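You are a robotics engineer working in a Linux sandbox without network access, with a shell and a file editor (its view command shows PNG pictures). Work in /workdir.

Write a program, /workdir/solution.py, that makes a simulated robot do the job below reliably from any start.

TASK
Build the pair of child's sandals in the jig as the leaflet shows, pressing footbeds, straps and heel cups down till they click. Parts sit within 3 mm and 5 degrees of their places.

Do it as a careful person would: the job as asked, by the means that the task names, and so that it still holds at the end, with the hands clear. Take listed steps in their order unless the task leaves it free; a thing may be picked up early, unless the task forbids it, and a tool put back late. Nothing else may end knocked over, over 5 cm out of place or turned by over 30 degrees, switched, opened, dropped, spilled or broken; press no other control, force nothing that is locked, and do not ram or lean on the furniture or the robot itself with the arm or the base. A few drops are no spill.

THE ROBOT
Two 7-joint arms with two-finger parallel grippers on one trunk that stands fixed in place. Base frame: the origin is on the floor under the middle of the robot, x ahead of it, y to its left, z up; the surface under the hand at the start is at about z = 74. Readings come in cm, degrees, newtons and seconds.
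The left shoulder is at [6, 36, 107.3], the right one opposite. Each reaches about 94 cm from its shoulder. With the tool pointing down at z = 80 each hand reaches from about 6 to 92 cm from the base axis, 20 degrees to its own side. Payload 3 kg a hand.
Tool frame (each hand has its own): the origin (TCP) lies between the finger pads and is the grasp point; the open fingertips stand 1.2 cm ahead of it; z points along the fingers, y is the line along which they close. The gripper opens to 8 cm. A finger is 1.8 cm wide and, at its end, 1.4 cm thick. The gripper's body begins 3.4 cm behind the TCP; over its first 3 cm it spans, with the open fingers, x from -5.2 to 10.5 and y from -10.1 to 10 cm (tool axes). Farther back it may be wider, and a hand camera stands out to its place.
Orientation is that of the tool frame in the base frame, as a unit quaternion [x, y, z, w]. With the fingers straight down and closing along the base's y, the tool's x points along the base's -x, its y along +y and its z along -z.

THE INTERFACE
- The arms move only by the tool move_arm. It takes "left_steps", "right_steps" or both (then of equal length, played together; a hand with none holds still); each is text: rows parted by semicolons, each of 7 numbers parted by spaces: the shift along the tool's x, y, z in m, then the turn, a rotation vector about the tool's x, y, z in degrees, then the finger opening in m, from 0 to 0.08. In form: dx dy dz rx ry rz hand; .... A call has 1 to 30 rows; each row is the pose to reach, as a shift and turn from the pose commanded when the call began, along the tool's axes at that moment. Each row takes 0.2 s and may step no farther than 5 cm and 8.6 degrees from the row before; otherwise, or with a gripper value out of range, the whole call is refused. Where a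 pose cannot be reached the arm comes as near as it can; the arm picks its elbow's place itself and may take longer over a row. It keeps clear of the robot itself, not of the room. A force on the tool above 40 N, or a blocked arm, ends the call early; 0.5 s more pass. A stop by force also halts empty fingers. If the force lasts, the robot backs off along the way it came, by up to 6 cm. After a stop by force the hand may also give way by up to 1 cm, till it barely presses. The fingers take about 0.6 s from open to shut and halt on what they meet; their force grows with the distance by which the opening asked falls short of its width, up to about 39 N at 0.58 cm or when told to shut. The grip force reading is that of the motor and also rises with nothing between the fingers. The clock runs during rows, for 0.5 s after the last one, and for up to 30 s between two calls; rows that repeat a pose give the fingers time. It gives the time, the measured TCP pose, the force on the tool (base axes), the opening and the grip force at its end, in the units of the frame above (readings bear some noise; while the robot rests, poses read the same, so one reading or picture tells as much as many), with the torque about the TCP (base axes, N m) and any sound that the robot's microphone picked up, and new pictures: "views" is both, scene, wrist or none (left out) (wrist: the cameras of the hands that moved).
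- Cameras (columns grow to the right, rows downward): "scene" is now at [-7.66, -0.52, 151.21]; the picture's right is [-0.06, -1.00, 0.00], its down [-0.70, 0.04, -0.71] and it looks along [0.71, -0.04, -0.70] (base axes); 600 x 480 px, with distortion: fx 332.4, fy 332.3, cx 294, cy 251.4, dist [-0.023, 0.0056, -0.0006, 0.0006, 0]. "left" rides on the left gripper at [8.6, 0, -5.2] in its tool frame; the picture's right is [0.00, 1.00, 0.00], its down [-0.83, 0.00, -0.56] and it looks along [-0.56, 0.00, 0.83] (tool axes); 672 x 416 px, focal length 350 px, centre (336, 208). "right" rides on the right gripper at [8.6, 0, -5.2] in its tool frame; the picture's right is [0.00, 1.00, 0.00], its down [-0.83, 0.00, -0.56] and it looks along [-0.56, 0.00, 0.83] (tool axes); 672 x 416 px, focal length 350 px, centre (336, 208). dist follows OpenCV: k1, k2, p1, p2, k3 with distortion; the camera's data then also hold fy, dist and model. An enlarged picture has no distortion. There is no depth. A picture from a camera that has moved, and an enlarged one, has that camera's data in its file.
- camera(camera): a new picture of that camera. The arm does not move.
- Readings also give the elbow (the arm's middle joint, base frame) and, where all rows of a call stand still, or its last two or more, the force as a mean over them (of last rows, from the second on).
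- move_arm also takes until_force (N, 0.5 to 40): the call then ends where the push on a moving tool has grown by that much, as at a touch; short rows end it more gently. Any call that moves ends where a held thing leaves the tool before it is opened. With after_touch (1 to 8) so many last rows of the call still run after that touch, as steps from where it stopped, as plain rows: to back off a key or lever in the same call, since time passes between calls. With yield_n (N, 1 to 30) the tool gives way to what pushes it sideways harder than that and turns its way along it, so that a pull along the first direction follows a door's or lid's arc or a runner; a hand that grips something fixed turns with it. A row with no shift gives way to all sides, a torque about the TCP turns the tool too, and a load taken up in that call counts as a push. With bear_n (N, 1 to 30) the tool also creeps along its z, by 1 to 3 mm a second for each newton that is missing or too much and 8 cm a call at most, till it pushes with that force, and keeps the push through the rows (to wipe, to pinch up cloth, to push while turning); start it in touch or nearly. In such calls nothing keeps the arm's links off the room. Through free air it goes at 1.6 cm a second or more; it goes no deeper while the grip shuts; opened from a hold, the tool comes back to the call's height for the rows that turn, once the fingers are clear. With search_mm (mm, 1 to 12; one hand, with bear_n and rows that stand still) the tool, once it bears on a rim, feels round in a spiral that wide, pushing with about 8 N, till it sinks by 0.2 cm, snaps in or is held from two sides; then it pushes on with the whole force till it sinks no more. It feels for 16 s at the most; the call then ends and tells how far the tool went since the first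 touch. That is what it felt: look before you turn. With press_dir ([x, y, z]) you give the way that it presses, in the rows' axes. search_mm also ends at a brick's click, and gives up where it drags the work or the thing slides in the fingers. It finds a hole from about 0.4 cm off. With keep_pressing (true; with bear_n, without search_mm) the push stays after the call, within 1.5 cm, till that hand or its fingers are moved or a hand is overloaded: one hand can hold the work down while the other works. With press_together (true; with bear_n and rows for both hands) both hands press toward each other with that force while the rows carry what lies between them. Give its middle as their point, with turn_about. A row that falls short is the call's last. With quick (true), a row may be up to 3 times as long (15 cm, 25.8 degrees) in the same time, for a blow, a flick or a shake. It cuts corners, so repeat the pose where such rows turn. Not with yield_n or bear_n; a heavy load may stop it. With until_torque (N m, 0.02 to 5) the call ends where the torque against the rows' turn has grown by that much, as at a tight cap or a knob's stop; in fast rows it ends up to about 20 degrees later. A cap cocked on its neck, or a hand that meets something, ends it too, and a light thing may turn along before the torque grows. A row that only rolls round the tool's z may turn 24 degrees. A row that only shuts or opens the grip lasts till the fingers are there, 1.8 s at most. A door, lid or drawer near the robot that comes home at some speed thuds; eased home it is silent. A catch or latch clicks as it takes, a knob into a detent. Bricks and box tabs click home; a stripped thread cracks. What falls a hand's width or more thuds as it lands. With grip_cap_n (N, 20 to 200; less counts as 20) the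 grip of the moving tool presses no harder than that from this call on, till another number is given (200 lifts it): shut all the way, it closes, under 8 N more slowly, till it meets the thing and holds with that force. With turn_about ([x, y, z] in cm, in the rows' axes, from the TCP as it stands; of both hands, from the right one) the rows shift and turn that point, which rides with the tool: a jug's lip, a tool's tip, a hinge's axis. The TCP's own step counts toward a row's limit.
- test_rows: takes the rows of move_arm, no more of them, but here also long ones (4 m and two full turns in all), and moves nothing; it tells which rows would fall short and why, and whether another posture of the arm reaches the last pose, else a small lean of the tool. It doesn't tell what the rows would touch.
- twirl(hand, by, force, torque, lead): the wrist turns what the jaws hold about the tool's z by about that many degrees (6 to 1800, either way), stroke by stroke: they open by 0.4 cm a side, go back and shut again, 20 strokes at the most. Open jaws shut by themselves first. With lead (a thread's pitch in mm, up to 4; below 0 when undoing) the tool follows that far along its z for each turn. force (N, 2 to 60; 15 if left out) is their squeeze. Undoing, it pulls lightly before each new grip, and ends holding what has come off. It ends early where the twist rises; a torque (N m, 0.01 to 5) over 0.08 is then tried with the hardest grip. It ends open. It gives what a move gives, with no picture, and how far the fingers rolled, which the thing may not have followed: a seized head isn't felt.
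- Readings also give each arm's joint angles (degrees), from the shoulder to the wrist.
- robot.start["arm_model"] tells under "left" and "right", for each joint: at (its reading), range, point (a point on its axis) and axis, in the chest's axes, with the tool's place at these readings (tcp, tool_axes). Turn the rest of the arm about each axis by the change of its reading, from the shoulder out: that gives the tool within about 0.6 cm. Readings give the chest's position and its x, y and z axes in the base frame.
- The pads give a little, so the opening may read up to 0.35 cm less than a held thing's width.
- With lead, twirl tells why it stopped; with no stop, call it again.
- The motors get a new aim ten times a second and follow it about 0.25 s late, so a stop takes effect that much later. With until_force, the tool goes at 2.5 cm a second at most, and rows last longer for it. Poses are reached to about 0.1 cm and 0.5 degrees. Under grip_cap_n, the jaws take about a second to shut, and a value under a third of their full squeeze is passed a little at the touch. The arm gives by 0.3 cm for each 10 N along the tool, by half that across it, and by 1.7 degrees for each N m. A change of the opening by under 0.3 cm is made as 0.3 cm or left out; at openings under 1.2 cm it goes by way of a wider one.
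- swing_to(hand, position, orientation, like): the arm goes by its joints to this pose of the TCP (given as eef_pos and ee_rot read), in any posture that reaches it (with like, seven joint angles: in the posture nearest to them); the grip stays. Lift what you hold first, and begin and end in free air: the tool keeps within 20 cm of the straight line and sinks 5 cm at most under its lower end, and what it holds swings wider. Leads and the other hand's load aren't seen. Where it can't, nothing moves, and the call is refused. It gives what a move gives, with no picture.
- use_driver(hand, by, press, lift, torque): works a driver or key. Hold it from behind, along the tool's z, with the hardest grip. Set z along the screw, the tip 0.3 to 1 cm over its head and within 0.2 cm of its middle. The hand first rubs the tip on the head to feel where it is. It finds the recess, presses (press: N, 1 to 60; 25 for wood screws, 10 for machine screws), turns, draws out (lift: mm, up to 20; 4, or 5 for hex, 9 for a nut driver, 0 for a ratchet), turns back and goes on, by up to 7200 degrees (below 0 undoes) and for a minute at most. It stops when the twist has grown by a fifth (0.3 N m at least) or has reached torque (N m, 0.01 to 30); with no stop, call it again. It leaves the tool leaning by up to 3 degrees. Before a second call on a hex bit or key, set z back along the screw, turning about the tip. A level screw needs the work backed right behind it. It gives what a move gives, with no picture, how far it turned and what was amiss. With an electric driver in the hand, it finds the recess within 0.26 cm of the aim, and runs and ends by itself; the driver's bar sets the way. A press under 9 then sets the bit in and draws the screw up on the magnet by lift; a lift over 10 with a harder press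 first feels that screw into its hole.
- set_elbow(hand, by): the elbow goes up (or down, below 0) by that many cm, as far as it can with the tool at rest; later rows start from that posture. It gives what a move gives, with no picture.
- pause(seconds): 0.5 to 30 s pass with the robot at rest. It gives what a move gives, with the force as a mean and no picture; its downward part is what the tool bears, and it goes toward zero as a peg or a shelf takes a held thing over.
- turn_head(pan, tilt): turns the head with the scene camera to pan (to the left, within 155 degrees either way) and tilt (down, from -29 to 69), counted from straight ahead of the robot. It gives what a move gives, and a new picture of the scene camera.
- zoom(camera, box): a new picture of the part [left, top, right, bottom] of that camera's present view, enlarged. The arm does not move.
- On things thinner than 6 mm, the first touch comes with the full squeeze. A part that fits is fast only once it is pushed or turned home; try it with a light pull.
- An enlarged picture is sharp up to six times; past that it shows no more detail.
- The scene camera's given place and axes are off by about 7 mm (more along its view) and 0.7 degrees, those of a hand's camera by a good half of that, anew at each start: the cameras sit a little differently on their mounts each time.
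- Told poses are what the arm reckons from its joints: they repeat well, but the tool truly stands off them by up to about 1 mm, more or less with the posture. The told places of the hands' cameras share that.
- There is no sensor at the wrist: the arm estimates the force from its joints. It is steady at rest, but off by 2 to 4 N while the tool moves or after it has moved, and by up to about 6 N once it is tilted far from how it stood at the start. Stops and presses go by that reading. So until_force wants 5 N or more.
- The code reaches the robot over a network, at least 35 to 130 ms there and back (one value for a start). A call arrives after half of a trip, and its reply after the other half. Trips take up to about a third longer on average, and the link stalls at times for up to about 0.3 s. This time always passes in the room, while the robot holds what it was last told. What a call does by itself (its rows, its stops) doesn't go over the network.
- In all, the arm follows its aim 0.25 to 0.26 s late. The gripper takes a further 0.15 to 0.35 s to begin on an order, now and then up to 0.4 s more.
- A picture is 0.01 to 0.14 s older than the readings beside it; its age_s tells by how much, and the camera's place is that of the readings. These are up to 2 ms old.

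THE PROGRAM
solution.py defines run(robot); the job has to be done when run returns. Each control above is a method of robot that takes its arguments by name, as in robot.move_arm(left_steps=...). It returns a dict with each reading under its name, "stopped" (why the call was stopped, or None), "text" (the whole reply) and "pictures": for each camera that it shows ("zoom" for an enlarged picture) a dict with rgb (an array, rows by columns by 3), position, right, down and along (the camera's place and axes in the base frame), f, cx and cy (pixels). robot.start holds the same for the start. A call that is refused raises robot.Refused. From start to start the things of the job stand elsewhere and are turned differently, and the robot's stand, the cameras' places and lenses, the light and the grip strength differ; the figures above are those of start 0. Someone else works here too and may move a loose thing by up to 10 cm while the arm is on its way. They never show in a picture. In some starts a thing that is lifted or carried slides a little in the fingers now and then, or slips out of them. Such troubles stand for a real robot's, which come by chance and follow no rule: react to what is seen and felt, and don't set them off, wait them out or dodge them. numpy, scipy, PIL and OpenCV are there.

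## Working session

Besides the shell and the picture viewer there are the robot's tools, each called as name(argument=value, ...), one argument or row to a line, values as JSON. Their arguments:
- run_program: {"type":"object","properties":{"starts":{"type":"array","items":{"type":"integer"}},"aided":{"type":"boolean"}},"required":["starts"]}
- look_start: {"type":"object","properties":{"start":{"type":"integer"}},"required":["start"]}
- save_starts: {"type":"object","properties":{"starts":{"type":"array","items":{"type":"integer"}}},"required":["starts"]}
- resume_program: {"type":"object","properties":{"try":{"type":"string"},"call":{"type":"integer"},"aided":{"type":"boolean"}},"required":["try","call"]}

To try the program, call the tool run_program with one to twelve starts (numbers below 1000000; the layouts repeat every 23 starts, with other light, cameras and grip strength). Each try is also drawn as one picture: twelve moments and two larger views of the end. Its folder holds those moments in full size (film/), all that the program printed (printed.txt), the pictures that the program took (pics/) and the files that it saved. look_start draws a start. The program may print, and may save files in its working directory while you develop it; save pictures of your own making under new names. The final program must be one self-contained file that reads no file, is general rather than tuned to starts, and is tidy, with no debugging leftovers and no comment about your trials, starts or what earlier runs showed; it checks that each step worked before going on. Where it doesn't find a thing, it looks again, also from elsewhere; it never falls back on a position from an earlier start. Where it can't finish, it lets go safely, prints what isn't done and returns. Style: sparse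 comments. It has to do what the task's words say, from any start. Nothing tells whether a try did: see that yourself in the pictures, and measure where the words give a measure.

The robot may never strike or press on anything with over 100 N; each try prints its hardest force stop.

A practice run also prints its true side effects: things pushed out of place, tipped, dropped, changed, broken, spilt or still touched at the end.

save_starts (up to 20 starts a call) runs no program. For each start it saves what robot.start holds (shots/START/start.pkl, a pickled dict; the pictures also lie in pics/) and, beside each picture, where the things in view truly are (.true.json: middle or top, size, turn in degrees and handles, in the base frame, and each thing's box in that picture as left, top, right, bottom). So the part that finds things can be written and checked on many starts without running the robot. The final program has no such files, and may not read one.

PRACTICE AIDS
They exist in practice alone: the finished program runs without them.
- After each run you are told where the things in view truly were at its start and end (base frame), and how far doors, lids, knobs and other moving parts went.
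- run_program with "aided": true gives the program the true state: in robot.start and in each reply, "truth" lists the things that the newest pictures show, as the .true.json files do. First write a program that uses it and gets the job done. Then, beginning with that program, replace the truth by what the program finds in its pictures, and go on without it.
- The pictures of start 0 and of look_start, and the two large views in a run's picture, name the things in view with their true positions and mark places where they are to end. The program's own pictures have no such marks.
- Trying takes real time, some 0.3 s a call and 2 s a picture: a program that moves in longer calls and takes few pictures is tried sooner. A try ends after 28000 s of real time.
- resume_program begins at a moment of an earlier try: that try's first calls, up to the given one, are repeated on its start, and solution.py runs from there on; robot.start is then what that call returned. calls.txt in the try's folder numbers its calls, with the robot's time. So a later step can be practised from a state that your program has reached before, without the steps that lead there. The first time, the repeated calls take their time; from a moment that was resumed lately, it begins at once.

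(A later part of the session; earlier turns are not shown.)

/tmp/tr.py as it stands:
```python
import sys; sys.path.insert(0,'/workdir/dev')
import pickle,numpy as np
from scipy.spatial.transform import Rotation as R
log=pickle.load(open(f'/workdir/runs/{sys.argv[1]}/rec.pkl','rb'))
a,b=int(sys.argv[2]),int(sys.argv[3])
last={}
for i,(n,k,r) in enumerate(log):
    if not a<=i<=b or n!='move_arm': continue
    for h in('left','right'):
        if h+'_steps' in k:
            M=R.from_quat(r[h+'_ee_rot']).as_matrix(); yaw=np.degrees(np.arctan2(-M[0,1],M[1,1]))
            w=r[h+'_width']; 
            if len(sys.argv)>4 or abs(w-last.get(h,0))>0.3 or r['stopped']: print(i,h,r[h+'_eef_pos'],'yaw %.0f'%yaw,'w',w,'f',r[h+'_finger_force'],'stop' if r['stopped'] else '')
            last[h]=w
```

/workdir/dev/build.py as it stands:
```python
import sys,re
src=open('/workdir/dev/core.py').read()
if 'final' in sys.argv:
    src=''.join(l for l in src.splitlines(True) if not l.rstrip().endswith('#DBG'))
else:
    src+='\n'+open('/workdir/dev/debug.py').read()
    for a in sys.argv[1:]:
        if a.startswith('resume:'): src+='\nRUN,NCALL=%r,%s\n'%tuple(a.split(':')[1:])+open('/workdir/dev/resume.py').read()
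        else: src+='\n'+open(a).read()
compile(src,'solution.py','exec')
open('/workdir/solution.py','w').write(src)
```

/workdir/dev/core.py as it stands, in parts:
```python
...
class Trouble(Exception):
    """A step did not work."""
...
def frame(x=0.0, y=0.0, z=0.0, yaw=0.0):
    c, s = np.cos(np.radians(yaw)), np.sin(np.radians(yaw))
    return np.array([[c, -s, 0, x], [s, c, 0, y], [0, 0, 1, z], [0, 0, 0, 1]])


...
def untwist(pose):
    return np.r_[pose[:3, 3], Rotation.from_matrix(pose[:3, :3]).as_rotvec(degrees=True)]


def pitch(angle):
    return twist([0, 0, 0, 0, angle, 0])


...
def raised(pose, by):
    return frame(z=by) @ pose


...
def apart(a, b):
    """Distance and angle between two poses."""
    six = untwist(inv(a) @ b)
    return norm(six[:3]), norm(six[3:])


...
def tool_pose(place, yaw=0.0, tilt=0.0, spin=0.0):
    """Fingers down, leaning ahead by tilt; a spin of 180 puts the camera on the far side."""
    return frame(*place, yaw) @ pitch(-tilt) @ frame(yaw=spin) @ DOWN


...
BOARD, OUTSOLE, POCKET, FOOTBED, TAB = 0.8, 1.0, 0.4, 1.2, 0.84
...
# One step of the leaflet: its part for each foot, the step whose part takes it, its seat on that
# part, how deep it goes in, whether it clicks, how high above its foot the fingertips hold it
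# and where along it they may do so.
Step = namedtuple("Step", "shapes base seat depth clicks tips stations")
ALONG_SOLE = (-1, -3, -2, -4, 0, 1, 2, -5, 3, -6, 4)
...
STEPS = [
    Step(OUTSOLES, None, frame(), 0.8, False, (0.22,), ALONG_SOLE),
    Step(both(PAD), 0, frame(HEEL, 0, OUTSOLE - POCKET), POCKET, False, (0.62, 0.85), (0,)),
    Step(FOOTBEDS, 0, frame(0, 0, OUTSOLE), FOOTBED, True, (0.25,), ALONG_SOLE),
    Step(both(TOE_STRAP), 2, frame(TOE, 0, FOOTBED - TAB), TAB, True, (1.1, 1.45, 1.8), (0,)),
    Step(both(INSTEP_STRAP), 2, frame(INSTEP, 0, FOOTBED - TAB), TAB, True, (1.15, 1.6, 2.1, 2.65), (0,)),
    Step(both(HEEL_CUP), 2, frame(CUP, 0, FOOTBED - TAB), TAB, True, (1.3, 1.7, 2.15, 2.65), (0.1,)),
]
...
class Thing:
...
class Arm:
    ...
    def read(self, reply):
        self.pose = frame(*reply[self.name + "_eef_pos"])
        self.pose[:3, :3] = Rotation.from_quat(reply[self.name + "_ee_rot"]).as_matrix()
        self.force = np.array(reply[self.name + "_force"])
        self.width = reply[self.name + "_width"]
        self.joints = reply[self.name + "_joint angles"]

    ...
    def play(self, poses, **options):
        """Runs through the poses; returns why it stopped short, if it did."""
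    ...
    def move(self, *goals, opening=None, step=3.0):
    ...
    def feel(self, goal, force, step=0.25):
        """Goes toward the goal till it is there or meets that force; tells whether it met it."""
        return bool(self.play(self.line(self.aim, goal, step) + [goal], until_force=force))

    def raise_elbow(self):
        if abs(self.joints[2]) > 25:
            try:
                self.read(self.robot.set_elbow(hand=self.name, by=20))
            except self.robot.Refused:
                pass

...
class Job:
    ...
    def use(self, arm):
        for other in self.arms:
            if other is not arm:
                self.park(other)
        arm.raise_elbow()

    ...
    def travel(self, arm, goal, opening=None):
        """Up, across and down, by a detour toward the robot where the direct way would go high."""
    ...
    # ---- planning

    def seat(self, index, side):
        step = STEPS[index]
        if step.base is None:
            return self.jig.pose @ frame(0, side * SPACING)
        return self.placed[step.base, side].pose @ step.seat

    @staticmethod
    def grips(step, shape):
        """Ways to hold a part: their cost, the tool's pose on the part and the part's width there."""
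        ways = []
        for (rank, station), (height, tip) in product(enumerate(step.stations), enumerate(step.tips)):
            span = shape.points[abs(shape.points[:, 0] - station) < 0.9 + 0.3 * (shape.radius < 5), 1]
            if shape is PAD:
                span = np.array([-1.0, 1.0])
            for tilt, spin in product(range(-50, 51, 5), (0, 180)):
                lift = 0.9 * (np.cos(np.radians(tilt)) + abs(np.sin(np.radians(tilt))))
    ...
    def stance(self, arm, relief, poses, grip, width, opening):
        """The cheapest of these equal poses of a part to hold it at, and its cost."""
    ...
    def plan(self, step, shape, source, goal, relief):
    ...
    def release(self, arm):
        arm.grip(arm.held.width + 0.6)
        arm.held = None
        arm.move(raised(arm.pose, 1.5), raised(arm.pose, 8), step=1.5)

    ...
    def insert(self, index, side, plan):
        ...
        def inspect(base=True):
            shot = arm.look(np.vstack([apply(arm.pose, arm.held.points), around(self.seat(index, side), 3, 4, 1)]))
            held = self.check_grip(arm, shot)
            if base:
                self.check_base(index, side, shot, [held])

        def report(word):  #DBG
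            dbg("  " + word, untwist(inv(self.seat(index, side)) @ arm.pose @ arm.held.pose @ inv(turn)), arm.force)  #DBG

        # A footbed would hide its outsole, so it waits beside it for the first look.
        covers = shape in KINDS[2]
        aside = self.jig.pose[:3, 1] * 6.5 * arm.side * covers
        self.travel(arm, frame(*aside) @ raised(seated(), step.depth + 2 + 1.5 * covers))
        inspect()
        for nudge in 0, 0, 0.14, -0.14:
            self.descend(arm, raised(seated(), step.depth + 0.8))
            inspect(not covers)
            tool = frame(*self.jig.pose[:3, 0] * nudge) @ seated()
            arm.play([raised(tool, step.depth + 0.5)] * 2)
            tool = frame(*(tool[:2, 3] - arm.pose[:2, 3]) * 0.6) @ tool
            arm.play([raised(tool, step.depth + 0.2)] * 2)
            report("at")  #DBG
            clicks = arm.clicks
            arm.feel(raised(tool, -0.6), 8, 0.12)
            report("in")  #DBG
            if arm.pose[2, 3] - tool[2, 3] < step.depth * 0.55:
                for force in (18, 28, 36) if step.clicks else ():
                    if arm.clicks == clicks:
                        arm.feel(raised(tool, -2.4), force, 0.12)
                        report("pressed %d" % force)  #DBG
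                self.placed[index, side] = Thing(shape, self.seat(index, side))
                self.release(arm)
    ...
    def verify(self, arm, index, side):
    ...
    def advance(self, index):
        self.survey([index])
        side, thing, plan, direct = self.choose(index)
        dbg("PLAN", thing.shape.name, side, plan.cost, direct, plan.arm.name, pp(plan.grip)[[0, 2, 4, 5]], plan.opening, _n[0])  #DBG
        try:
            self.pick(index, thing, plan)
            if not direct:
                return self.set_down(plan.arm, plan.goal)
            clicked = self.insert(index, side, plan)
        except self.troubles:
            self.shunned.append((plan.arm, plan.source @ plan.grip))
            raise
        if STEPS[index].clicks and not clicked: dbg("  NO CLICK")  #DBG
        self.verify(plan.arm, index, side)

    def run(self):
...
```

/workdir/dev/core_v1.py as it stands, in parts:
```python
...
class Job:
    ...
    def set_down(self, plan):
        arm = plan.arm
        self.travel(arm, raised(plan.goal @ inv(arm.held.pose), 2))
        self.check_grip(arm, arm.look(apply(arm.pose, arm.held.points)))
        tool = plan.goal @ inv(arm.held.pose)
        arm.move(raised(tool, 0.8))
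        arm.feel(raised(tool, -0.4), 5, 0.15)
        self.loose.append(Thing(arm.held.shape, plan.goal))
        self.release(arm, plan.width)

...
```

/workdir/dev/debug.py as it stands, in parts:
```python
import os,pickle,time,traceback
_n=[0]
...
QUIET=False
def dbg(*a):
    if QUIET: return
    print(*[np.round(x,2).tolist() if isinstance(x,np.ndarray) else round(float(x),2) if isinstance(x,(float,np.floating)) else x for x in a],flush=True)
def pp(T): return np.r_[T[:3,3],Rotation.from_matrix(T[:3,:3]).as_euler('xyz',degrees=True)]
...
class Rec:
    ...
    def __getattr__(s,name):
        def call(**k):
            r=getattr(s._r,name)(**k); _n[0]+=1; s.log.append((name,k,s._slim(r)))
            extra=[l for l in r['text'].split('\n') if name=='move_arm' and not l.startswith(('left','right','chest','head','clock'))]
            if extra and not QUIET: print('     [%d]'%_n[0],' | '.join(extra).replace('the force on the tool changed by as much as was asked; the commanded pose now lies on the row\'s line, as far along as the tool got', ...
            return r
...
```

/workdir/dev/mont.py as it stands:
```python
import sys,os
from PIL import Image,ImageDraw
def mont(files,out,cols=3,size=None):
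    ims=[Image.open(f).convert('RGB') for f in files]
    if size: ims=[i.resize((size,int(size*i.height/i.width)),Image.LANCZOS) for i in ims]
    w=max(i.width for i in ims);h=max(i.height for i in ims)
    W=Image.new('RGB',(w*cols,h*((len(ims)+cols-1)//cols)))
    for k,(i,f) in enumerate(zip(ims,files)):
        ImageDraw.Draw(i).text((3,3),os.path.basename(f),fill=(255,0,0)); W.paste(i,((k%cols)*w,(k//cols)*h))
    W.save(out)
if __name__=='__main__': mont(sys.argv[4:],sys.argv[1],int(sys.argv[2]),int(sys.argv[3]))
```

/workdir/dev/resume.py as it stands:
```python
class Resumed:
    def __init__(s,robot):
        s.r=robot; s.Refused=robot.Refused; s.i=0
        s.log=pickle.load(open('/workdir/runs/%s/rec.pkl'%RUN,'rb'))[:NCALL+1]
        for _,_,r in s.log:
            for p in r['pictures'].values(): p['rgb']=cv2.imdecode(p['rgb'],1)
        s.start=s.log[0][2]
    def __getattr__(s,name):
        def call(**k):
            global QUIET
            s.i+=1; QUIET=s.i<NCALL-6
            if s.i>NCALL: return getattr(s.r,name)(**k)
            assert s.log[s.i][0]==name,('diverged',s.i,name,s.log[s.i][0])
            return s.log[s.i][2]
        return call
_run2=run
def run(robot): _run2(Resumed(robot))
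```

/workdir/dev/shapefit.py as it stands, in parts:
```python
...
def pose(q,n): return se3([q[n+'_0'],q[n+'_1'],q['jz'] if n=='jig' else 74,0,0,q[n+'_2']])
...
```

resume_program(
  try="010_start12",
  call=179,
)

```text
start 12: the program ran to its end; ended at 314 s after 15 calls; force stops 0; side effects: none; picture: runs/011_start12/film.png
truly, at the start (base frame, cm): white left-foot outsole middle [68.7, 27.0, 74.8], turned -77.0 degrees; blue heel pad middle [78.0, 41.8, 74.8], turned -98.0 degrees; white right-foot outsole middle [66.1, 17.3, 74.8], turned -84.0 degrees; blue heel pad middle [83.7, 38.7, 74.8], turned -111.0 degrees; yellow left-foot footbed middle [67.4, -17.1, 74.6], turned -86.0 degrees; pink toe strap middle [80.7, 27.9, 75.9], turned -90.0 degrees; teal instep strap middle [83.2, -18.3, 76.4], turned -66.0 degrees; purple heel cup middle [74.0, -38.6, 75.7], turned -84.0 degrees; yellow right-foot footbed middle [66.8, -26.5, 74.6], turned -81.0 degrees; pink toe strap middle [78.3, 16.4, 75.9], turned -83.0 degrees; teal instep strap middle [89.8, -29.3, 76.4], turned -50.0 degrees; purple heel cup middle [82.1, -36.6, 75.7], turned -55.0 degrees; door lever middle [33.5, 65.7, 102.1], turned to -0.0 degrees (shut 0.0, open 40.0)
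truly, at the end (base frame, cm): white left-foot outsole middle [74.8, 5.6, 75.6], turned -86.0 degrees; blue heel pad middle [69.6, 5.2, 76.2], turned -122.0 degrees; white right-foot outsole middle [75.5, -4.9, 75.6], turned -85.0 degrees; blue heel pad middle [70.3, -5.3, 76.2], turned -164.0 degrees; yellow left-foot footbed middle [74.8, 5.6, 76.4], turned -86.0 degrees; pink toe strap middle [80.7, 27.9, 75.9], turned -90.0 degrees; teal instep strap middle [83.2, -18.3, 76.4], turned -66.0 degrees; purple heel cup middle [74.0, -38.6, 75.7], turned -84.0 degrees; yellow right-foot footbed middle [75.5, -4.9, 76.4], turned -85.0 degrees; pink toe strap middle [78.4, 5.8, 78.1], turned -86.0 degrees; teal instep strap middle [89.8, -29.3, 76.4], turned -50.0 degrees; purple heel cup middle [82.1, -36.6, 75.7], turned -55.0 degrees; sandal leaflet middle [98.8, 11.4, 87.3], turned -94.0 degrees
truly, parts that move: door lever turns from 0 (shut) to 40 (open) degrees: -0 at the start, -0 to -0 on the way, -0 at the end
  grip [-0.01, 0.01, 0.01, -0.22, 0.16, -0.07] 0.94 3.5 0.0
  base left footbed [-0.06, 0.04, -0.06, -0.0, -0.01, -0.13] 0.96
  grip [-0.0, -0.03, 0.01, -0.35, -0.14, -0.01] 0.85 3.5 0.01
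  base left footbed [-0.02, -0.05, -0.04, -0.01, -0.01, 0.03] 0.99
  at [0.03, 0.03, 1.01, 0.09, -0.21, -0.14] [-1.0, -1.2, 0.4]
before [0.0, 0.0, 0.1, 0.0, 0.0, 0.0] 0.0
before [0.1, -0.08, 0.61, 2.5, 5.54, -0.72] 0.24
open [0.0, 0.04, 0.12, 0.31, 1.14, 0.33] 0.79
open [0.06, 0.13, 0.12, 5.03, 0.44, -0.35] 0.65
up [0.1, 0.05, 0.18, 1.78, 0.36, 0.25] 0.83
up [0.13, 0.07, 0.17, 2.48, 0.06, 0.32] 0.85
     [188] stopped in row 16 (left hand): force
8 [-0.03, -0.04, -0.1, 0.23, -0.11, 0.13] [-1.1, -0.6, -0.7] 0
     [189] stopped in row 11 (left hand): force
18 [-0.07, -0.06, -0.09, 0.0, 0.0, -0.1] [-1.0, -1.5, 1.5] 0
     [190] heard: snap | stopped in row 16 (left hand): force
28 [-0.02, 0.02, 0.02, 0.12, -0.11, -0.22] [-0.5, -0.2, 3.6] 1
36 [-0.09, -0.03, 0.1, 0.12, -0.23, 0.25] [-10.9, 4.2, 32.8] 1
end [0.0, 0.08, -0.02, 0.24, 0.46, -0.09] 0.88
end [0.0, 0.07, -0.02, -0.51, 0.45, -0.16] 0.86
cpu 15 calls 194
```

```bash
cd /workdir && python3 - <<'E'
s=open('dev/core.py').read()
s=s.replace('''# part, how deep it goes in, whether it clicks, how high above its foot the fingertips hold it
# and where along it they may do so.
Step = namedtuple("Step", "shapes base seat depth clicks tips stations")''','''# part, how deep it goes in, where and with what opening it is pressed if it clicks, how high
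# above its foot the fingertips hold it and where along it they may do so.
Step = namedtuple("Step", "shapes base seat depth presses tips stations")''')
s=s.replace('frame(), 0.8, False,','frame(), 0.8, (),').replace('POCKET), POCKET, False,','POCKET), POCKET, (),')
s=s.replace('FOOTBED, True, (0.25,)','FOOTBED, ((0, 0), (-2.5, 0), (3, 0)), (0.25,)')
s=s.replace('TAB, True, (1.1,','TAB, ((0, 0),), (1.1,').replace('TAB, True, (1.15,','TAB, ((0, 0),), (1.15,').replace('TAB, True, (1.3,','TAB, ((-0.7, 2.6),), (1.3,')
a=s.index('            clicks = arm.clicks\n'); b=s.index('    @staticmethod\n    def descend')
s=s[:a]+'''            # Tabs that are pinched together find their slots as the part springs open.
            pinched = step.depth == TAB and arm.width < 0.85 * arm.held.width
            if not pinched:
                arm.feel(raised(tool, -0.6), 8, 0.12)
                report("in")  #DBG
            if arm.width < 0.3 * arm.held.width:
                raise Trouble("the %s has slipped out" % shape.name)
            if pinched or arm.pose[2, 3] - tool[2, 3] < step.depth * 0.55:
                if step.presses and not pinched and arm.clicks == clicks:
                    arm.push_home(tool)
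                self.placed[index, side] = Thing(shape, self.seat(index, side))
                self.release(arm)
                return arm.clicks > clicks
            dbg("  MISSED")  #DBG
        raise Trouble("the %s would not go in" % shape.name)

    def press(self, arm, index, side):
        """Pushes the part home with the fingertips; tells whether it clicked."""
        thing = self.placed[index, side]
        relief = self.relief(thing)
        for x, opening in STEPS[index].presses:
            ways = []
            for hand, tilt, spin in product(self.arms, range(0, 41, 5), (0, 180)):
                edge = frame(x, 0, thing.shape.height) @ pitch(-tilt) @ frame(0.7 * (tilt > 0))
                grip = edge @ tool_pose((0, 0, 1.2), spin=spin)
                cost = self.stance(hand, relief, [thing.pose], grip, opening, opening)[0] + (tilt / 7) ** 2
                ways.append((cost + 8 * (hand is not arm) + apart(hand.pose, thing.pose @ grip)[1] / 90, hand, grip))
            cost, arm, grip = min(ways, key=lambda way: way[0])
            if cost < np.inf:
                tool = thing.pose @ grip
                dbg("  press", arm.name, cost, pp(grip))  #DBG
                self.use(arm)
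                self.travel(arm, raised(tool, 2))
                arm.grip(opening)
                arm.move(raised(tool, 0.9))
                clicks = arm.clicks
                arm.feel(raised(tool, -0.8), 8, 0.12)
                dbg("  touch", untwist(inv(tool) @ arm.pose))  #DBG
                if arm.clicks == clicks and arm.pose[2, 3] - tool[2, 3] < 0.55:
                    arm.push_home(tool)
                arm.move(raised(arm.pose, 1.5), raised(arm.pose, 5), step=1.5)
                if arm.clicks > clicks:
                    arm.grip(6)
                    return arm
        return None

'''+s[b:]
s=s.replace('''        inspect()
        for nudge in''','''        inspect()
        clicks = arm.clicks
        for nudge in''')
s=s.replace("arm.play([raised(tool, step.depth + 0.2)] * 2)","arm.play([raised(tool, step.depth + 0.18)] * 2)")
s=s.replace('''    def raise_elbow(self):''','''    def push_home(self, goal):
        """Presses down, harder each time, till something clicks."""
        clicks = self.clicks
        for force in 18, 28, 36:
            if self.clicks == clicks:
                self.feel(raised(goal, -2.6), force, 0.12)
                dbg("  pressed", force, self.pose[:3, 3] - goal[:3, 3], self.force)  #DBG

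    def raise_elbow(self):''')
s=s.replace('''        if STEPS[index].clicks and not clicked: dbg("  NO CLICK")  #DBG
        self.verify(plan.arm, index, side)
''','''        arm = plan.arm
        if STEPS[index].presses and not clicked:
            self.verify(arm, index, side)
            arm = self.press(arm, index, side)
            if not arm: dbg("  NO CLICK")  #DBG
        self.verify(arm or plan.arm, index, side)
''')
open('dev/core.py','w').write(s)
d=open('dev/debug.py').read()
d=d.replace("    print(*[np.round(x,2).tolist() if isinstance(x,np.ndarray) else round(float(x),2) if isinstance(x,(float,np.floating)) else x for x in a],flush=True)",
"    print(*[np.round(x,2).tolist() if isinstance(x,np.ndarray) else round(float(x),2) if isinstance(x,(float,np.floating)) else x for x in a],flush=True,file=LOG)\n    if LOG is not sys.stdout and str(a[0]).strip().startswith(('TROUBLE','NO CLICK')): print(*a)")
d=d.replace("import os,pickle,time,traceback","import os,sys,pickle,time,traceback\nLOG=sys.stdout if os.environ.get('REPLAY') else open('log.txt','w')")
d=d.replace("if extra and not QUIET: print(","if extra: dbg(")
open('dev/debug.py','w').write(d)
E
python3 dev/build.py
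```

```text
(no output)
```

run_program(
  starts=[12,1,0],
)

```text
start 12: the program ran to its end; ended at 540 s after 357 calls; force stops 0; side effects: none; picture: runs/012_start12/film.png
truly, at the start (base frame, cm): white left-foot outsole middle [68.7, 27.0, 74.8], turned -77.0 degrees; blue heel pad middle [78.0, 41.8, 74.8], turned -98.0 degrees; white right-foot outsole middle [66.1, 17.3, 74.8], turned -84.0 degrees; blue heel pad middle [83.7, 38.7, 74.8], turned -111.0 degrees; yellow left-foot footbed middle [67.4, -17.1, 74.6], turned -86.0 degrees; pink toe strap middle [80.7, 27.9, 75.9], turned -90.0 degrees; teal instep strap middle [83.2, -18.3, 76.4], turned -66.0 degrees; purple heel cup middle [74.0, -38.6, 75.7], turned -84.0 degrees; yellow right-foot footbed middle [66.8, -26.5, 74.6], turned -81.0 degrees; pink toe strap middle [78.3, 16.4, 75.9], turned -83.0 degrees; teal instep strap middle [89.8, -29.3, 76.4], turned -50.0 degrees; purple heel cup middle [82.1, -36.6, 75.7], turned -55.0 degrees; door lever middle [33.5, 65.7, 102.1], turned to -0.0 degrees (shut 0.0, open 40.0)
truly, at the end (base frame, cm): white left-foot outsole middle [74.8, 5.6, 75.6], turned -86.0 degrees; white right-foot outsole middle [75.6, -4.9, 75.6], turned -86.0 degrees; blue heel pad middle [70.5, -5.2, 76.2], turned 172.0 degrees; yellow left-foot footbed middle [74.8, 5.6, 76.4], turned -86.0 degrees; pink toe strap middle [79.2, -4.6, 78.1], turned -86.0 degrees; teal instep strap middle [69.2, 0.2, 77.2], turned -168.0 degrees; purple heel cup middle [68.7, 5.2, 77.9], turned -86.0 degrees; yellow right-foot footbed middle [75.6, -4.9, 76.4], turned -86.0 degrees; pink toe strap middle [78.4, 5.8, 78.1], turned -86.0 degrees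; teal instep strap middle [74.2, 5.5, 78.6], turned -86.0 degrees; purple heel cup middle [69.5, -5.2, 77.9], turned -86.0 degrees; door lever middle [33.5, 65.7, 102.1], turned to -0.0 degrees (shut 0.0, open 40.0)
truly, parts that move: door lever turns from 0 (shut) to 40 (open) degrees: -0 at the start, -0 to -0 on the way, -0 at the end
TROUBLE the heel pad has moved 106
TROUBLE the toe strap would not go in 227
  NO CLICK
cpu 25 calls 357

start 1: the program crashed; ended at 428 s after 259 calls; force stops 0; side effects: none; picture: runs/012_start1/film.png
truly, at the start (base frame, cm): white left-foot outsole middle [70.6, 20.2, 74.8], turned -80.0 degrees; blue heel pad middle [81.4, 28.5, 74.8], turned -78.0 degrees; white right-foot outsole middle [69.2, 9.4, 74.8], turned -87.0 degrees; blue heel pad middle [68.7, 31.3, 74.8], turned -66.0 degrees; yellow left-foot footbed middle [70.3, -24.0, 74.6], turned -88.0 degrees; pink toe strap middle [82.5, 18.0, 75.9], turned -87.0 degrees; teal instep strap middle [87.0, -25.0, 76.4], turned -104.0 degrees; purple heel cup middle [70.2, -46.9, 75.7], turned -99.0 degrees; yellow right-foot footbed middle [69.4, -35.2, 74.6], turned -77.0 degrees; pink toe strap middle [80.5, 8.4, 75.9], turned -98.0 degrees; teal instep strap middle [89.0, -34.4, 76.4], turned -93.0 degrees; purple heel cup middle [76.5, -46.0, 75.7], turned -121.0 degrees; door lever middle [37.6, 60.7, 102.1], turned to -0.0 degrees (shut 0.0, open 40.0)
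truly, at the end (base frame, cm): white left-foot outsole middle [74.3, -2.2, 75.6], turned -90.0 degrees; blue heel pad middle [81.4, 28.5, 74.8], turned -78.0 degrees; white right-foot outsole middle [69.2, 9.4, 74.8], turned -87.0 degrees; blue heel pad middle [68.7, 31.3, 74.8], turned -66.0 degrees; yellow left-foot footbed middle [70.3, -24.0, 74.6], turned -88.0 degrees; pink toe strap middle [82.5, 18.0, 75.9], turned -87.0 degrees; teal instep strap middle [87.0, -25.0, 76.4], turned -104.0 degrees; purple heel cup middle [70.2, -46.9, 75.7], turned -99.0 degrees; yellow right-foot footbed middle [69.4, -35.2, 74.6], turned -77.0 degrees; pink toe strap middle [80.5, 8.4, 75.9], turned -98.0 degrees; teal instep strap middle [89.0, -34.4, 76.4], turned -93.0 degrees; purple heel cup middle [76.5, -46.0, 75.7], turned -121.0 degrees
truly, parts that move: door lever turns from 0 (shut) to 40 (open) degrees: -0 at the start, -0 to -0 on the way, -0 at the end
TROUBLE no right outsole can be reached 137
TROUBLE no right outsole can be reached 160
TROUBLE no right outsole can be reached 183
TROUBLE no right outsole can be reached 207
TROUBLE no right outsole can be reached 232
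TROUBLE no right outsole can be reached 259
cpu 57 calls 259
Traceback (most recent call last):
  File "solution.py", line 1249, in run
    try: _run(rec)
         ~~~~^^^^^
  File "solution.py", line 1213, in run
    Job(robot).run()
    ~~~~~~~~~~~~~~^^
  File "solution.py", line 1201, in run
    self.advance(index)
    ~~~~~~~~~~~~^^^^^^^
  File "solution.py", line 1170, in advance
    side, thing, plan, direct = self.choose(index)
                                ~~~~~~~~~~~^^^^^^^
  File "solution.py", line 964, in choose
    raise Trouble("no %s can be reached" % step.shapes[self.open_sides(index)[0]].name)
<run_path>.Trouble: no right outsole can be reached

start 0: the program crashed; ended at 292 s after 178 calls; force stops 0; side effects: none; picture: runs/012_start0/film.png
truly, at the start (base frame, cm): white left-foot outsole middle [65.0, 23.2, 74.8], turned -98.0 degrees; blue heel pad middle [76.8, 25.8, 74.8], turned -95.0 degrees; white right-foot outsole middle [62.0, 10.6, 74.8], turned -75.0 degrees; blue heel pad middle [75.5, 32.8, 74.8], turned -115.0 degrees; yellow left-foot footbed middle [65.1, -20.7, 74.6], turned -86.0 degrees; pink toe strap middle [91.5, 24.0, 75.9], turned -62.0 degrees; teal instep strap middle [80.5, -20.3, 76.4], turned -71.0 degrees; purple heel cup middle [59.8, -42.4, 75.7], turned -54.0 degrees; yellow right-foot footbed middle [66.5, -29.7, 74.6], turned -88.0 degrees; pink toe strap middle [78.9, 9.5, 75.9], turned -124.0 degrees; teal instep strap middle [82.4, -33.6, 76.4], turned -79.0 degrees; purple heel cup middle [86.4, -43.2, 75.7], turned -84.0 degrees; door lever middle [35.5, 63.3, 102.1], turned to -0.0 degrees (shut 0.0, open 40.0)
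truly, at the end (base frame, cm): white left-foot outsole middle [73.6, 1.2, 75.6], turned -88.0 degrees; blue heel pad middle [68.4, 1.0, 76.2], turned -113.0 degrees; white right-foot outsole middle [74.0, -9.3, 75.6], turned -88.0 degrees; blue heel pad middle [68.6, -7.2, 76.6], turned -143.0 degrees; yellow left-foot footbed middle [67.6, -16.3, 75.1], turned -89.0 degrees; pink toe strap middle [91.5, 24.0, 75.9], turned -62.0 degrees; teal instep strap middle [80.5, -20.3, 76.4], turned -71.0 degrees; purple heel cup middle [59.8, -42.4, 75.7], turned -54.0 degrees; yellow right-foot footbed middle [66.5, -29.7, 74.6], turned -88.0 degrees; pink toe strap middle [78.9, 9.5, 75.9], turned -124.0 degrees; teal instep strap middle [82.4, -33.6, 76.4], turned -79.0 degrees; purple heel cup middle [86.4, -43.2, 75.7], turned -84.0 degrees; door lever middle [35.5, 63.3, 102.1], turned to -0.0 degrees (shut 0.0, open 40.0); sandal leaflet middle [100.5, -14.0, 87.3], turned -76.0 degrees
truly, parts that move: door lever turns from 0 (shut) to 40 (open) degrees: -0 at the start, -0 to -0 on the way, -0 at the end
TROUBLE the right hand was stopped: stopped in row 6 (right hand): the held thing left the tool; the commanded pose is now the measured one 132
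TROUBLE the left footbed is hemmed in 143
TROUBLE the left footbed is not where it was 148
TROUBLE the left footbed is not where it was 161
TROUBLE the left footbed is hemmed in 173
TROUBLE the left footbed is hemmed in 177
cpu 22 calls 178
Traceback (most recent call last):
  File "solution.py", line 1249, in run
    try: _run(rec)
         ~~~~^^^^^
  File "solution.py", line 1213, in run
    Job(robot).run()
    ~~~~~~~~~~~~~~^^
  File "solution.py", line 1201, in run
    self.advance(index)
    ~~~~~~~~~~~~^^^^^^^
  File "solution.py", line 1173, in advance
    self.pick(index, thing, plan)
    ~~~~~~~~~^^^^^^^^^^^^^^^^^^^^
  File "solution.py", line 987, in pick
    raise Trouble("the %s is hemmed in" % shape.name)
<run_path>.Trouble: the left footbed is hemmed in
```

```bash
cd /workdir && sed -n '/PLAN heel pad/,$p' runs/012_start12/log.txt | grep -v "^  base\|stopped in row [0-9]* ([a-z]* hand): force$" | cut -c1-140 | sed -n '10,200p'
```

```text
verify heel pad 1 [0.02, -0.1, -0.12, -1.48, 0.98, -1.04] 0.75
PLAN heel pad -1 0.49 True left [0.03, 1.89, 5.0, -0.0] 3.4 101
pick heel pad left 0.91 [83.65, 38.64, 74.0, 0.0, 0.0, -0.82] 0.0
TROUBLE the heel pad has moved 106
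PLAN heel pad -1 1.61 True left [0.05, 1.96, 10.0, -0.0] 3.4 107
pick heel pad left 0.85 [85.75, 29.42, 74.0, -0.02, -0.0, 1.97] 0.87
  gripped [0.05, 0.04, -0.01, 0.02, 0.01, 0.12] 0.15 1.78 0.0
  grip [-0.03, -0.01, -0.03, 0.03, 0.03, 0.04] 0.56 1.78 0.01
  grip [-0.03, -0.05, -0.03, 0.07, 0.06, -0.07] 0.56 1.78 0.02
  at [0.03, 0.05, 0.58, 0.18, -0.34, -0.08] [-0.9, 0.1, 0.1]
  in [0.03, 0.04, 0.11, 0.17, -0.36, -0.24] [-0.6, -0.1, 0.3]
verify heel pad -1 [0.02, -0.03, -0.04, 0.45, -0.72, -0.8] 0.79
PLAN left footbed 1 1.56 True right [-3.03, 1.52, 5.0, 180.0] 6.99 126
pick left footbed right 0.91 [67.38, -17.15, 74.03, -0.02, 0.08, 3.53] 0.98
  gripped [0.03, 0.02, 0.01, -0.22, 0.08, -0.17] 0.98 4.75 -0.02
  grip [-0.01, -0.0, -0.02, -0.03, -0.08, -0.04] 0.93 4.75 -0.0
  grip [-0.01, 0.01, -0.01, 0.11, 0.04, 0.16] 0.97 5.64 -0.01
  at [0.02, 0.02, 1.5, -0.06, -0.12, 0.14] [1.1, -1.2, -1.1]
  in [0.03, 0.06, 0.17, -0.06, -0.12, 0.14] [-0.6, -0.6, -0.9]
  pressed 18 [0.01, -0.01, 0.15] [0.1, 0.5, 0.4]
  pressed 28 [0.07, 0.06, 0.02] [-0.5, -0.5, 3.3]
verify left footbed 1 [0.16, 0.07, -0.01, -0.04, -0.0, -0.12] 0.92
PLAN right footbed -1 0.7 True right [-1.0, 1.45, 0.0, 180.0] 7.33 149
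pick right footbed right 0.92 [66.77, -26.56, 74.02, -0.04, 0.08, 9.34] 0.95
  gripped [-0.02, -0.05, 0.01, 0.16, 0.08, -0.09] 0.93 5.02 -0.01
  grip [-0.0, 0.0, 0.02, 0.16, 0.06, 0.07] 0.92 5.02 -0.0
  grip [-0.08, 0.03, -0.02, -0.07, 0.5, -0.26] 0.42 5.91 0.03
  SLID? [-0.06, 0.02, -0.14, -0.3, 2.24, -0.1] 0.89 True
  at [-0.01, 0.02, 1.37, 0.01, 0.32, 0.08] [-0.2, 0.6, 0.1]
  in [0.06, 0.02, 0.12, -0.01, -0.14, 0.08] [0.3, -1.8, 0.3]
  pressed 18 [0.03, 0.05, 0.03] [0.3, -1.5, 0.1]
verify right footbed -1 [-0.01, 0.0, 0.0, -0.19, 0.03, 0.17] 0.9
PLAN toe strap 1 1.44 True left [0.03, 2.37, 5.0, -0.0] 6.71 169
pick toe strap left 0.75 [78.17, 16.29, 74.03, 0.07, -0.1, 7.14] 0.93
  gripped [-0.03, 0.02, -0.02, 0.05, 0.08, 0.14] 0.99 3.5 0.02
  grip [-0.03, -0.02, -0.02, -0.51, -0.05, -0.11] 0.91 3.5 0.0
  grip [-0.0, 0.03, 0.04, -0.18, 0.08, -0.25] 0.83 3.5 0.0
  at [-0.01, -0.05, 1.01, -0.01, -0.04, -0.0] [-0.9, -1.1, -0.3]
verify toe strap 1 [0.03, 0.01, 0.09, -0.08, 0.4, -0.03] 0.88
  press left 1.64 [0.59, 0.0, 5.01, 180.0, 5.0, 180.0]
  touch [-0.03, -0.06, -0.12, 0.07, 0.07, 0.25]
  pressed 18 [0.07, -0.03, -0.01] [0.4, -0.9, 1.7]
verify toe strap 1 [0.02, -0.02, -0.0, -1.01, 0.29, -0.04] 0.91
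PLAN toe strap -1 8.74 True left [-0.13, 2.57, 25.0, 180.0] 6.71 196
pick toe strap left 0.77 [80.6, 27.77, 73.98, -0.01, 0.06, -0.56] 0.86
  gripped [0.18, -0.01, -0.04, -0.46, -0.02, -0.06] 0.9 3.5 0.0
  grip [-0.0, 0.01, 0.03, 0.42, -0.13, -0.05] 0.84 4.62 0.06
  grip [0.01, 0.01, 0.02, -0.02, -0.04, -0.1] 0.81 5.12 0.01
  at [-0.03, 0.02, 1.03, 0.07, -0.15, 0.23] [-0.8, -0.2, -0.5]
  in [-0.01, -0.02, 0.81, 0.07, -0.15, 0.23] [-0.7, -1.7, 0.6]
  MISSED
  grip [0.02, -0.01, 0.03, 0.13, 0.05, -0.04] 0.82 5.12 0.0
  at [-0.0, 0.05, 1.0, -0.09, -0.1, -0.25] [-0.1, -1.5, 0.6]
  in [-0.04, -0.01, 0.8, 0.03, -0.11, -0.23] [0.3, -2.5, 1.7]
  MISSED
  grip [-0.02, 0.04, -0.02, 0.05, -0.02, -0.03] 0.83 5.12 0.01
  at [0.14, -0.02, 1.02, -0.01, -0.12, -0.27] [-1.7, -1.7, -1.0]
  in [0.14, -0.01, 0.81, -0.03, -0.01, -0.15] [-2.0, -1.4, 1.0]
  MISSED
  grip [-0.01, -0.02, -0.02, 0.01, -0.07, 0.09] 0.86 5.12 0.0
  at [-0.08, -0.02, 1.06, 0.01, -0.2, 0.22] [-0.5, -1.0, 0.2]
  in [-0.13, 0.02, 0.67, 0.01, -0.09, 0.22] [-1.8, -1.5, -1.1]
  MISSED
TROUBLE the toe strap would not go in 227
PLAN toe strap -1 1.9 True right [-0.05, 2.44, 10.0, 180.0] 6.71 234
pick toe strap right 0.78 [64.34, 16.01, 74.0, 0.04, 0.15, 4.04] 0.89
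  gripped [0.05, 0.01, -0.02, 0.06, 0.12, -0.02] 0.98 3.5 0.01
  grip [-0.01, 0.02, 0.02, 0.03, 0.15, 0.1] 0.98 5.08 0.01
  grip [-0.01, -0.02, 0.02, -0.12, -0.1, -0.15] 0.98 5.15 0.0
  at [0.02, 0.01, 1.05, -0.01, -0.17, -0.15] [-0.2, -0.4, -1.3]
  in [-0.02, 0.02, 0.62, -0.01, -0.05, -0.15] [0.1, 0.0, -1.1]
  MISSED
  grip [-0.02, -0.0, -0.0, 0.14, 0.1, 0.21] 0.98 5.15 0.01
  at [-0.04, 0.02, 1.03, -0.11, 0.05, -0.24] [0.1, 0.7, 0.0]
  in [0.0, 0.02, 0.17, -0.11, 0.05, -0.24] [-0.1, -0.8, 0.2]
  pressed 18 [-0.03, 0.04, 0.16] [-0.3, -0.6, 1.7]
  pressed 28 [-0.08, 0.03, 0.06] [-4.4, -1.5, 3.8]
verify toe strap -1 [-0.06, -0.02, 0.04, -1.05, 1.03, -0.17] 0.86
PLAN instep strap -1 1.65 True right [0.05, 2.49, 10.0, -0.0] 6.21 262
pick instep strap right 0.87 [83.13, -18.35, 73.97, -0.04, 0.14, 23.59] 0.91
  gripped [0.1, 0.02, 0.01, 0.65, -0.05, 0.15] 0.97 2.15 0.01
  grip [-0.02, 0.02, -0.01, 0.45, -0.2, -0.29] 0.85 2.15 0.0
  grip [-0.01, -0.01, 0.0, 0.02, -0.08, -0.11] 0.89 2.15 0.0
  at [0.05, 0.04, 1.0, -0.0, -0.24, 0.06] [-0.2, -0.2, 1.3]
verify instep strap -1 [-0.65, 0.11, 0.85, -0.83, -0.37, -0.87] 0.17
  press right 0.51 [0.0, 0.0, 5.96, 180.0, 0.0, 180.0]
  touch [-0.01, -0.04, 0.82, -0.23, 0.11, 0.01]
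  pressed 18 [0.0, -0.03, -2.6] [0.6, -0.7, 0.2]
  pressed 28 [0.01, -0.03, -2.59] [0.6, -0.7, 0.2]
  pressed 36 [0.01, -0.03, -2.59] [0.7, -0.7, 0.3]
  NO CLICK
verify instep strap -1 [-0.48, 0.11, 0.78, -0.18, -0.42, -1.25] 0.14
PLAN instep strap 1 17.86 True right [0.1, 3.04, 20.0, 0.0] 6.21 289
pick instep strap right 0.91 [89.72, -29.33, 74.0, -0.0, 0.16, 39.98] 0.92
  gripped [0.07, 0.04, 0.04, 0.18, 0.08, 0.14] 0.98 2.11 0.02
  grip [-0.05, -0.02, -0.06, -0.22, -0.4, -0.25] 0.67 2.11 -0.0
  SLID? [0.13, -0.01, -0.15, -0.41, -5.7, -1.02] 0.76 False
  grip [-0.0, -0.02, -0.02, 0.19, -0.3, -0.41] 0.68 2.11 0.0
  SLID? [0.16, -0.03, -0.08, -0.26, -4.15, -0.85] 0.74 False
  at [-0.02, -0.01, 1.08, -0.07, -0.2, 0.09] [-0.4, -1.1, 0.8]
verify instep strap 1 [0.03, 0.01, 0.1, 0.1, 0.72, -0.63] 0.83
  press right 3.04 [0.48, 0.0, 6.06, 180.0, 10.0, 180.0]
  touch [-0.1, 0.05, -0.21, 0.16, 0.02, 0.16]
  pressed 18 [0.05, 0.05, 0.1] [0.1, -0.5, 0.9]
verify instep strap 1 [0.01, 0.03, -0.02, 0.79, 0.63, -0.19] 0.85
PLAN heel cup 1 0.7 True right [0.1, 2.5, 0.0, 180.0] 5.9 315
pick heel cup right 0.72 [74.76, -38.5, 74.04, -0.03, 0.34, 6.35] 0.99
  gripped [0.14, 0.02, 0.01, 0.04, -0.23, 0.06] 1.0 3.07 -0.01
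  grip [0.03, -0.04, 0.02, 0.18, 0.13, -0.22] 0.99 4.46 -0.01
  grip [-0.04, 0.01, -0.05, -0.05, 0.33, -0.03] 0.99 4.49 -0.0
  at [-0.02, 0.03, 1.09, 0.29, 0.2, 0.25] [0.1, 0.2, 0.2]
  in [0.02, 0.06, 0.22, 0.17, 0.09, 0.14] [-0.6, -0.2, 0.8]
  pressed 18 [0.01, 0.06, 0.21] [-0.3, 0.1, 2.6]
  pressed 28 [-0.02, 0.07, 0.1] [-0.6, -1.1, 3.6]
verify heel cup 1 [-0.0, 0.01, 0.07, 0.12, 0.39, 0.31] 0.94
PLAN heel cup -1 0.78 True right [0.07, 2.57, 5.0, 180.0] 5.9 336
pick heel cup right 0.78 [82.74, -36.21, 74.0, 0.01, 0.31, 35.49] 1.0
  gripped [0.26, -0.01, 0.04, 0.01, -0.47, -0.1] 0.99 3.1 -0.02
  grip [-0.05, 0.01, -0.02, 0.02, -0.16, 0.01] 0.98 4.46 0.0
  grip [0.02, -0.0, 0.02, -0.02, -0.07, 0.01] 0.97 4.49 -0.0
  at [-0.02, 0.03, 0.93, -0.05, 0.06, 0.13] [0.7, 0.0, 0.8]
  in [-0.02, 0.04, 0.23, -0.05, 0.06, 0.13] [0.7, -0.3, 0.6]
  pressed 18 [-0.0, 0.02, 0.13] [-1.2, -1.7, 1.1]
verify heel cup -1 [-0.01, 0.0, 0.04, -0.13, 0.5, 0.35] 0.96
```

View /workdir/runs/012_start12/film.png

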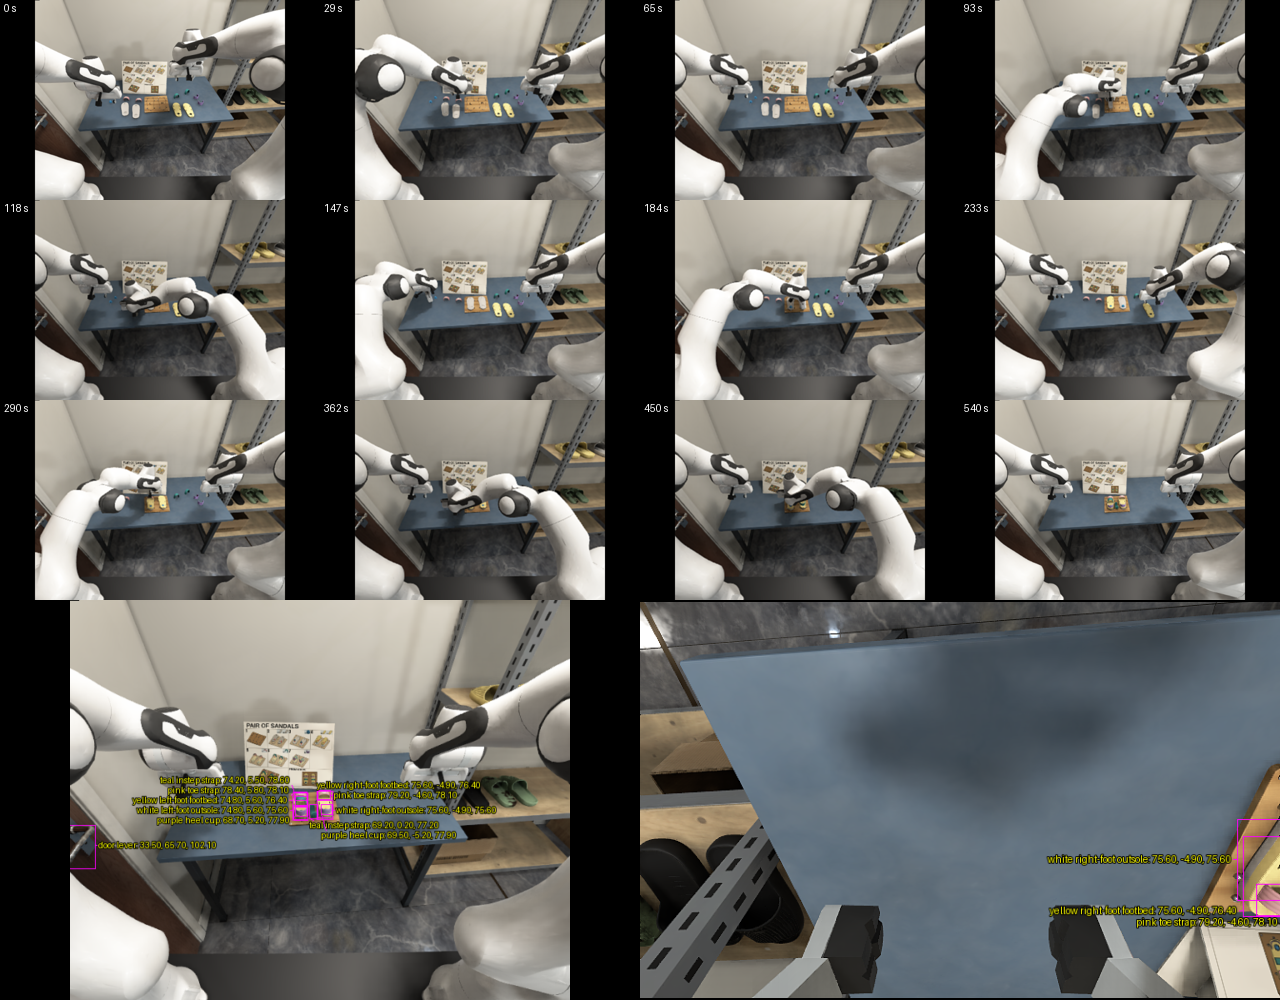

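```bash
cd /workdir && ls runs/012_start12/dbg | tr '\n' ' ' | tail -c 420; python3 /tmp/tr.py 012_start12 272 290 all; python3 dev/mont.py /tmp/m.png 3 660 runs/012_start12/dbg/{211,216,274,276,280}.jpg runs/012_start12/dbg/289.jpg
```

```text
jpg 157.jpg 160.jpg 162.jpg 169.jpg 172.jpg 174.jpg 178.jpg 181.jpg 183.jpg 188.jpg 196.jpg 198.jpg 200.jpg 204.jpg 207.jpg 209.jpg 214.jpg 219.jpg 224.jpg 238.jpg 240.jpg 244.jpg 247.jpg 249.jpg 254.jpg 262.jpg 264.jpg 266.jpg 270.jpg 273.jpg 275.jpg 280.jpg 289.jpg 291.jpg 293.jpg 297.jpg 300.jpg 302.jpg 307.jpg 315.jpg 317.jpg 319.jpg 323.jpg 326.jpg 328.jpg 336.jpg 338.jpg 340.jpg 344.jpg 347.jpg 349.jpg 356.jpg 272 right [75.04, -4.91, 81.55] yaw 5 w 2.15 f 34.1 
274 right [75.06, -4.94, 80.31] yaw 4 w 2.15 f 34.2 
276 right [75.08, -4.93, 79.97] yaw 4 w 2.15 f 34.2 
277 right [75.08, -4.94, 79.65] yaw 4 w 2.15 f 33.6 
278 right [75.08, -4.94, 79.65] yaw 4 w 5.45 f 0.1 
279 right [75.1, -4.96, 87.68] yaw 4 w 5.45 f 0.0 
281 right [75.05, -4.95, 84.11] yaw 4 w 5.45 f 0.1 
282 right [75.04, -4.96, 84.11] yaw 4 w 0.0 f 27.0 
283 right [75.02, -4.95, 83.06] yaw 4 w 0.0 f 27.4 
284 right [75.01, -4.98, 81.29] yaw 4 w 0.0 f 27.3 
285 right [75.0, -4.97, 79.51] yaw 4 w 0.0 f 27.3 
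286 right [75.01, -4.97, 79.52] yaw 4 w 0.0 f 27.0 
287 right [75.01, -4.97, 79.52] yaw 4 w 0.0 f 27.0 
288 right [74.97, -4.97, 84.53] yaw 4 w 0.0 f 27.6 
290 right [89.56, -29.43, 86.96] yaw 40 w 7.95 f 0.0 Traceback (most recent call last):
  File "/workdir/dev/mont.py", line 11, in <module>
    if __name__=='__main__': mont(sys.argv[4:],sys.argv[1],int(sys.argv[2]),int(sys.argv[3]))
                             ~~~~^^^^^^^^^^^^^^^^^^^^^^^^^^^^^^^^^^^^^^^^^^^^^^^^^^^^^^^^^^^^
  File "/workdir/dev/mont.py", line 4, in mont
    ims=[Image.open(f).convert('RGB') for f in files]
         ~~~~~~~~~~^^^
    fp = builtins.open(filename, "rb")
FileNotFoundError: [Errno 2] No such file or directory: 'runs/012_start12/dbg/211.jpg'
```

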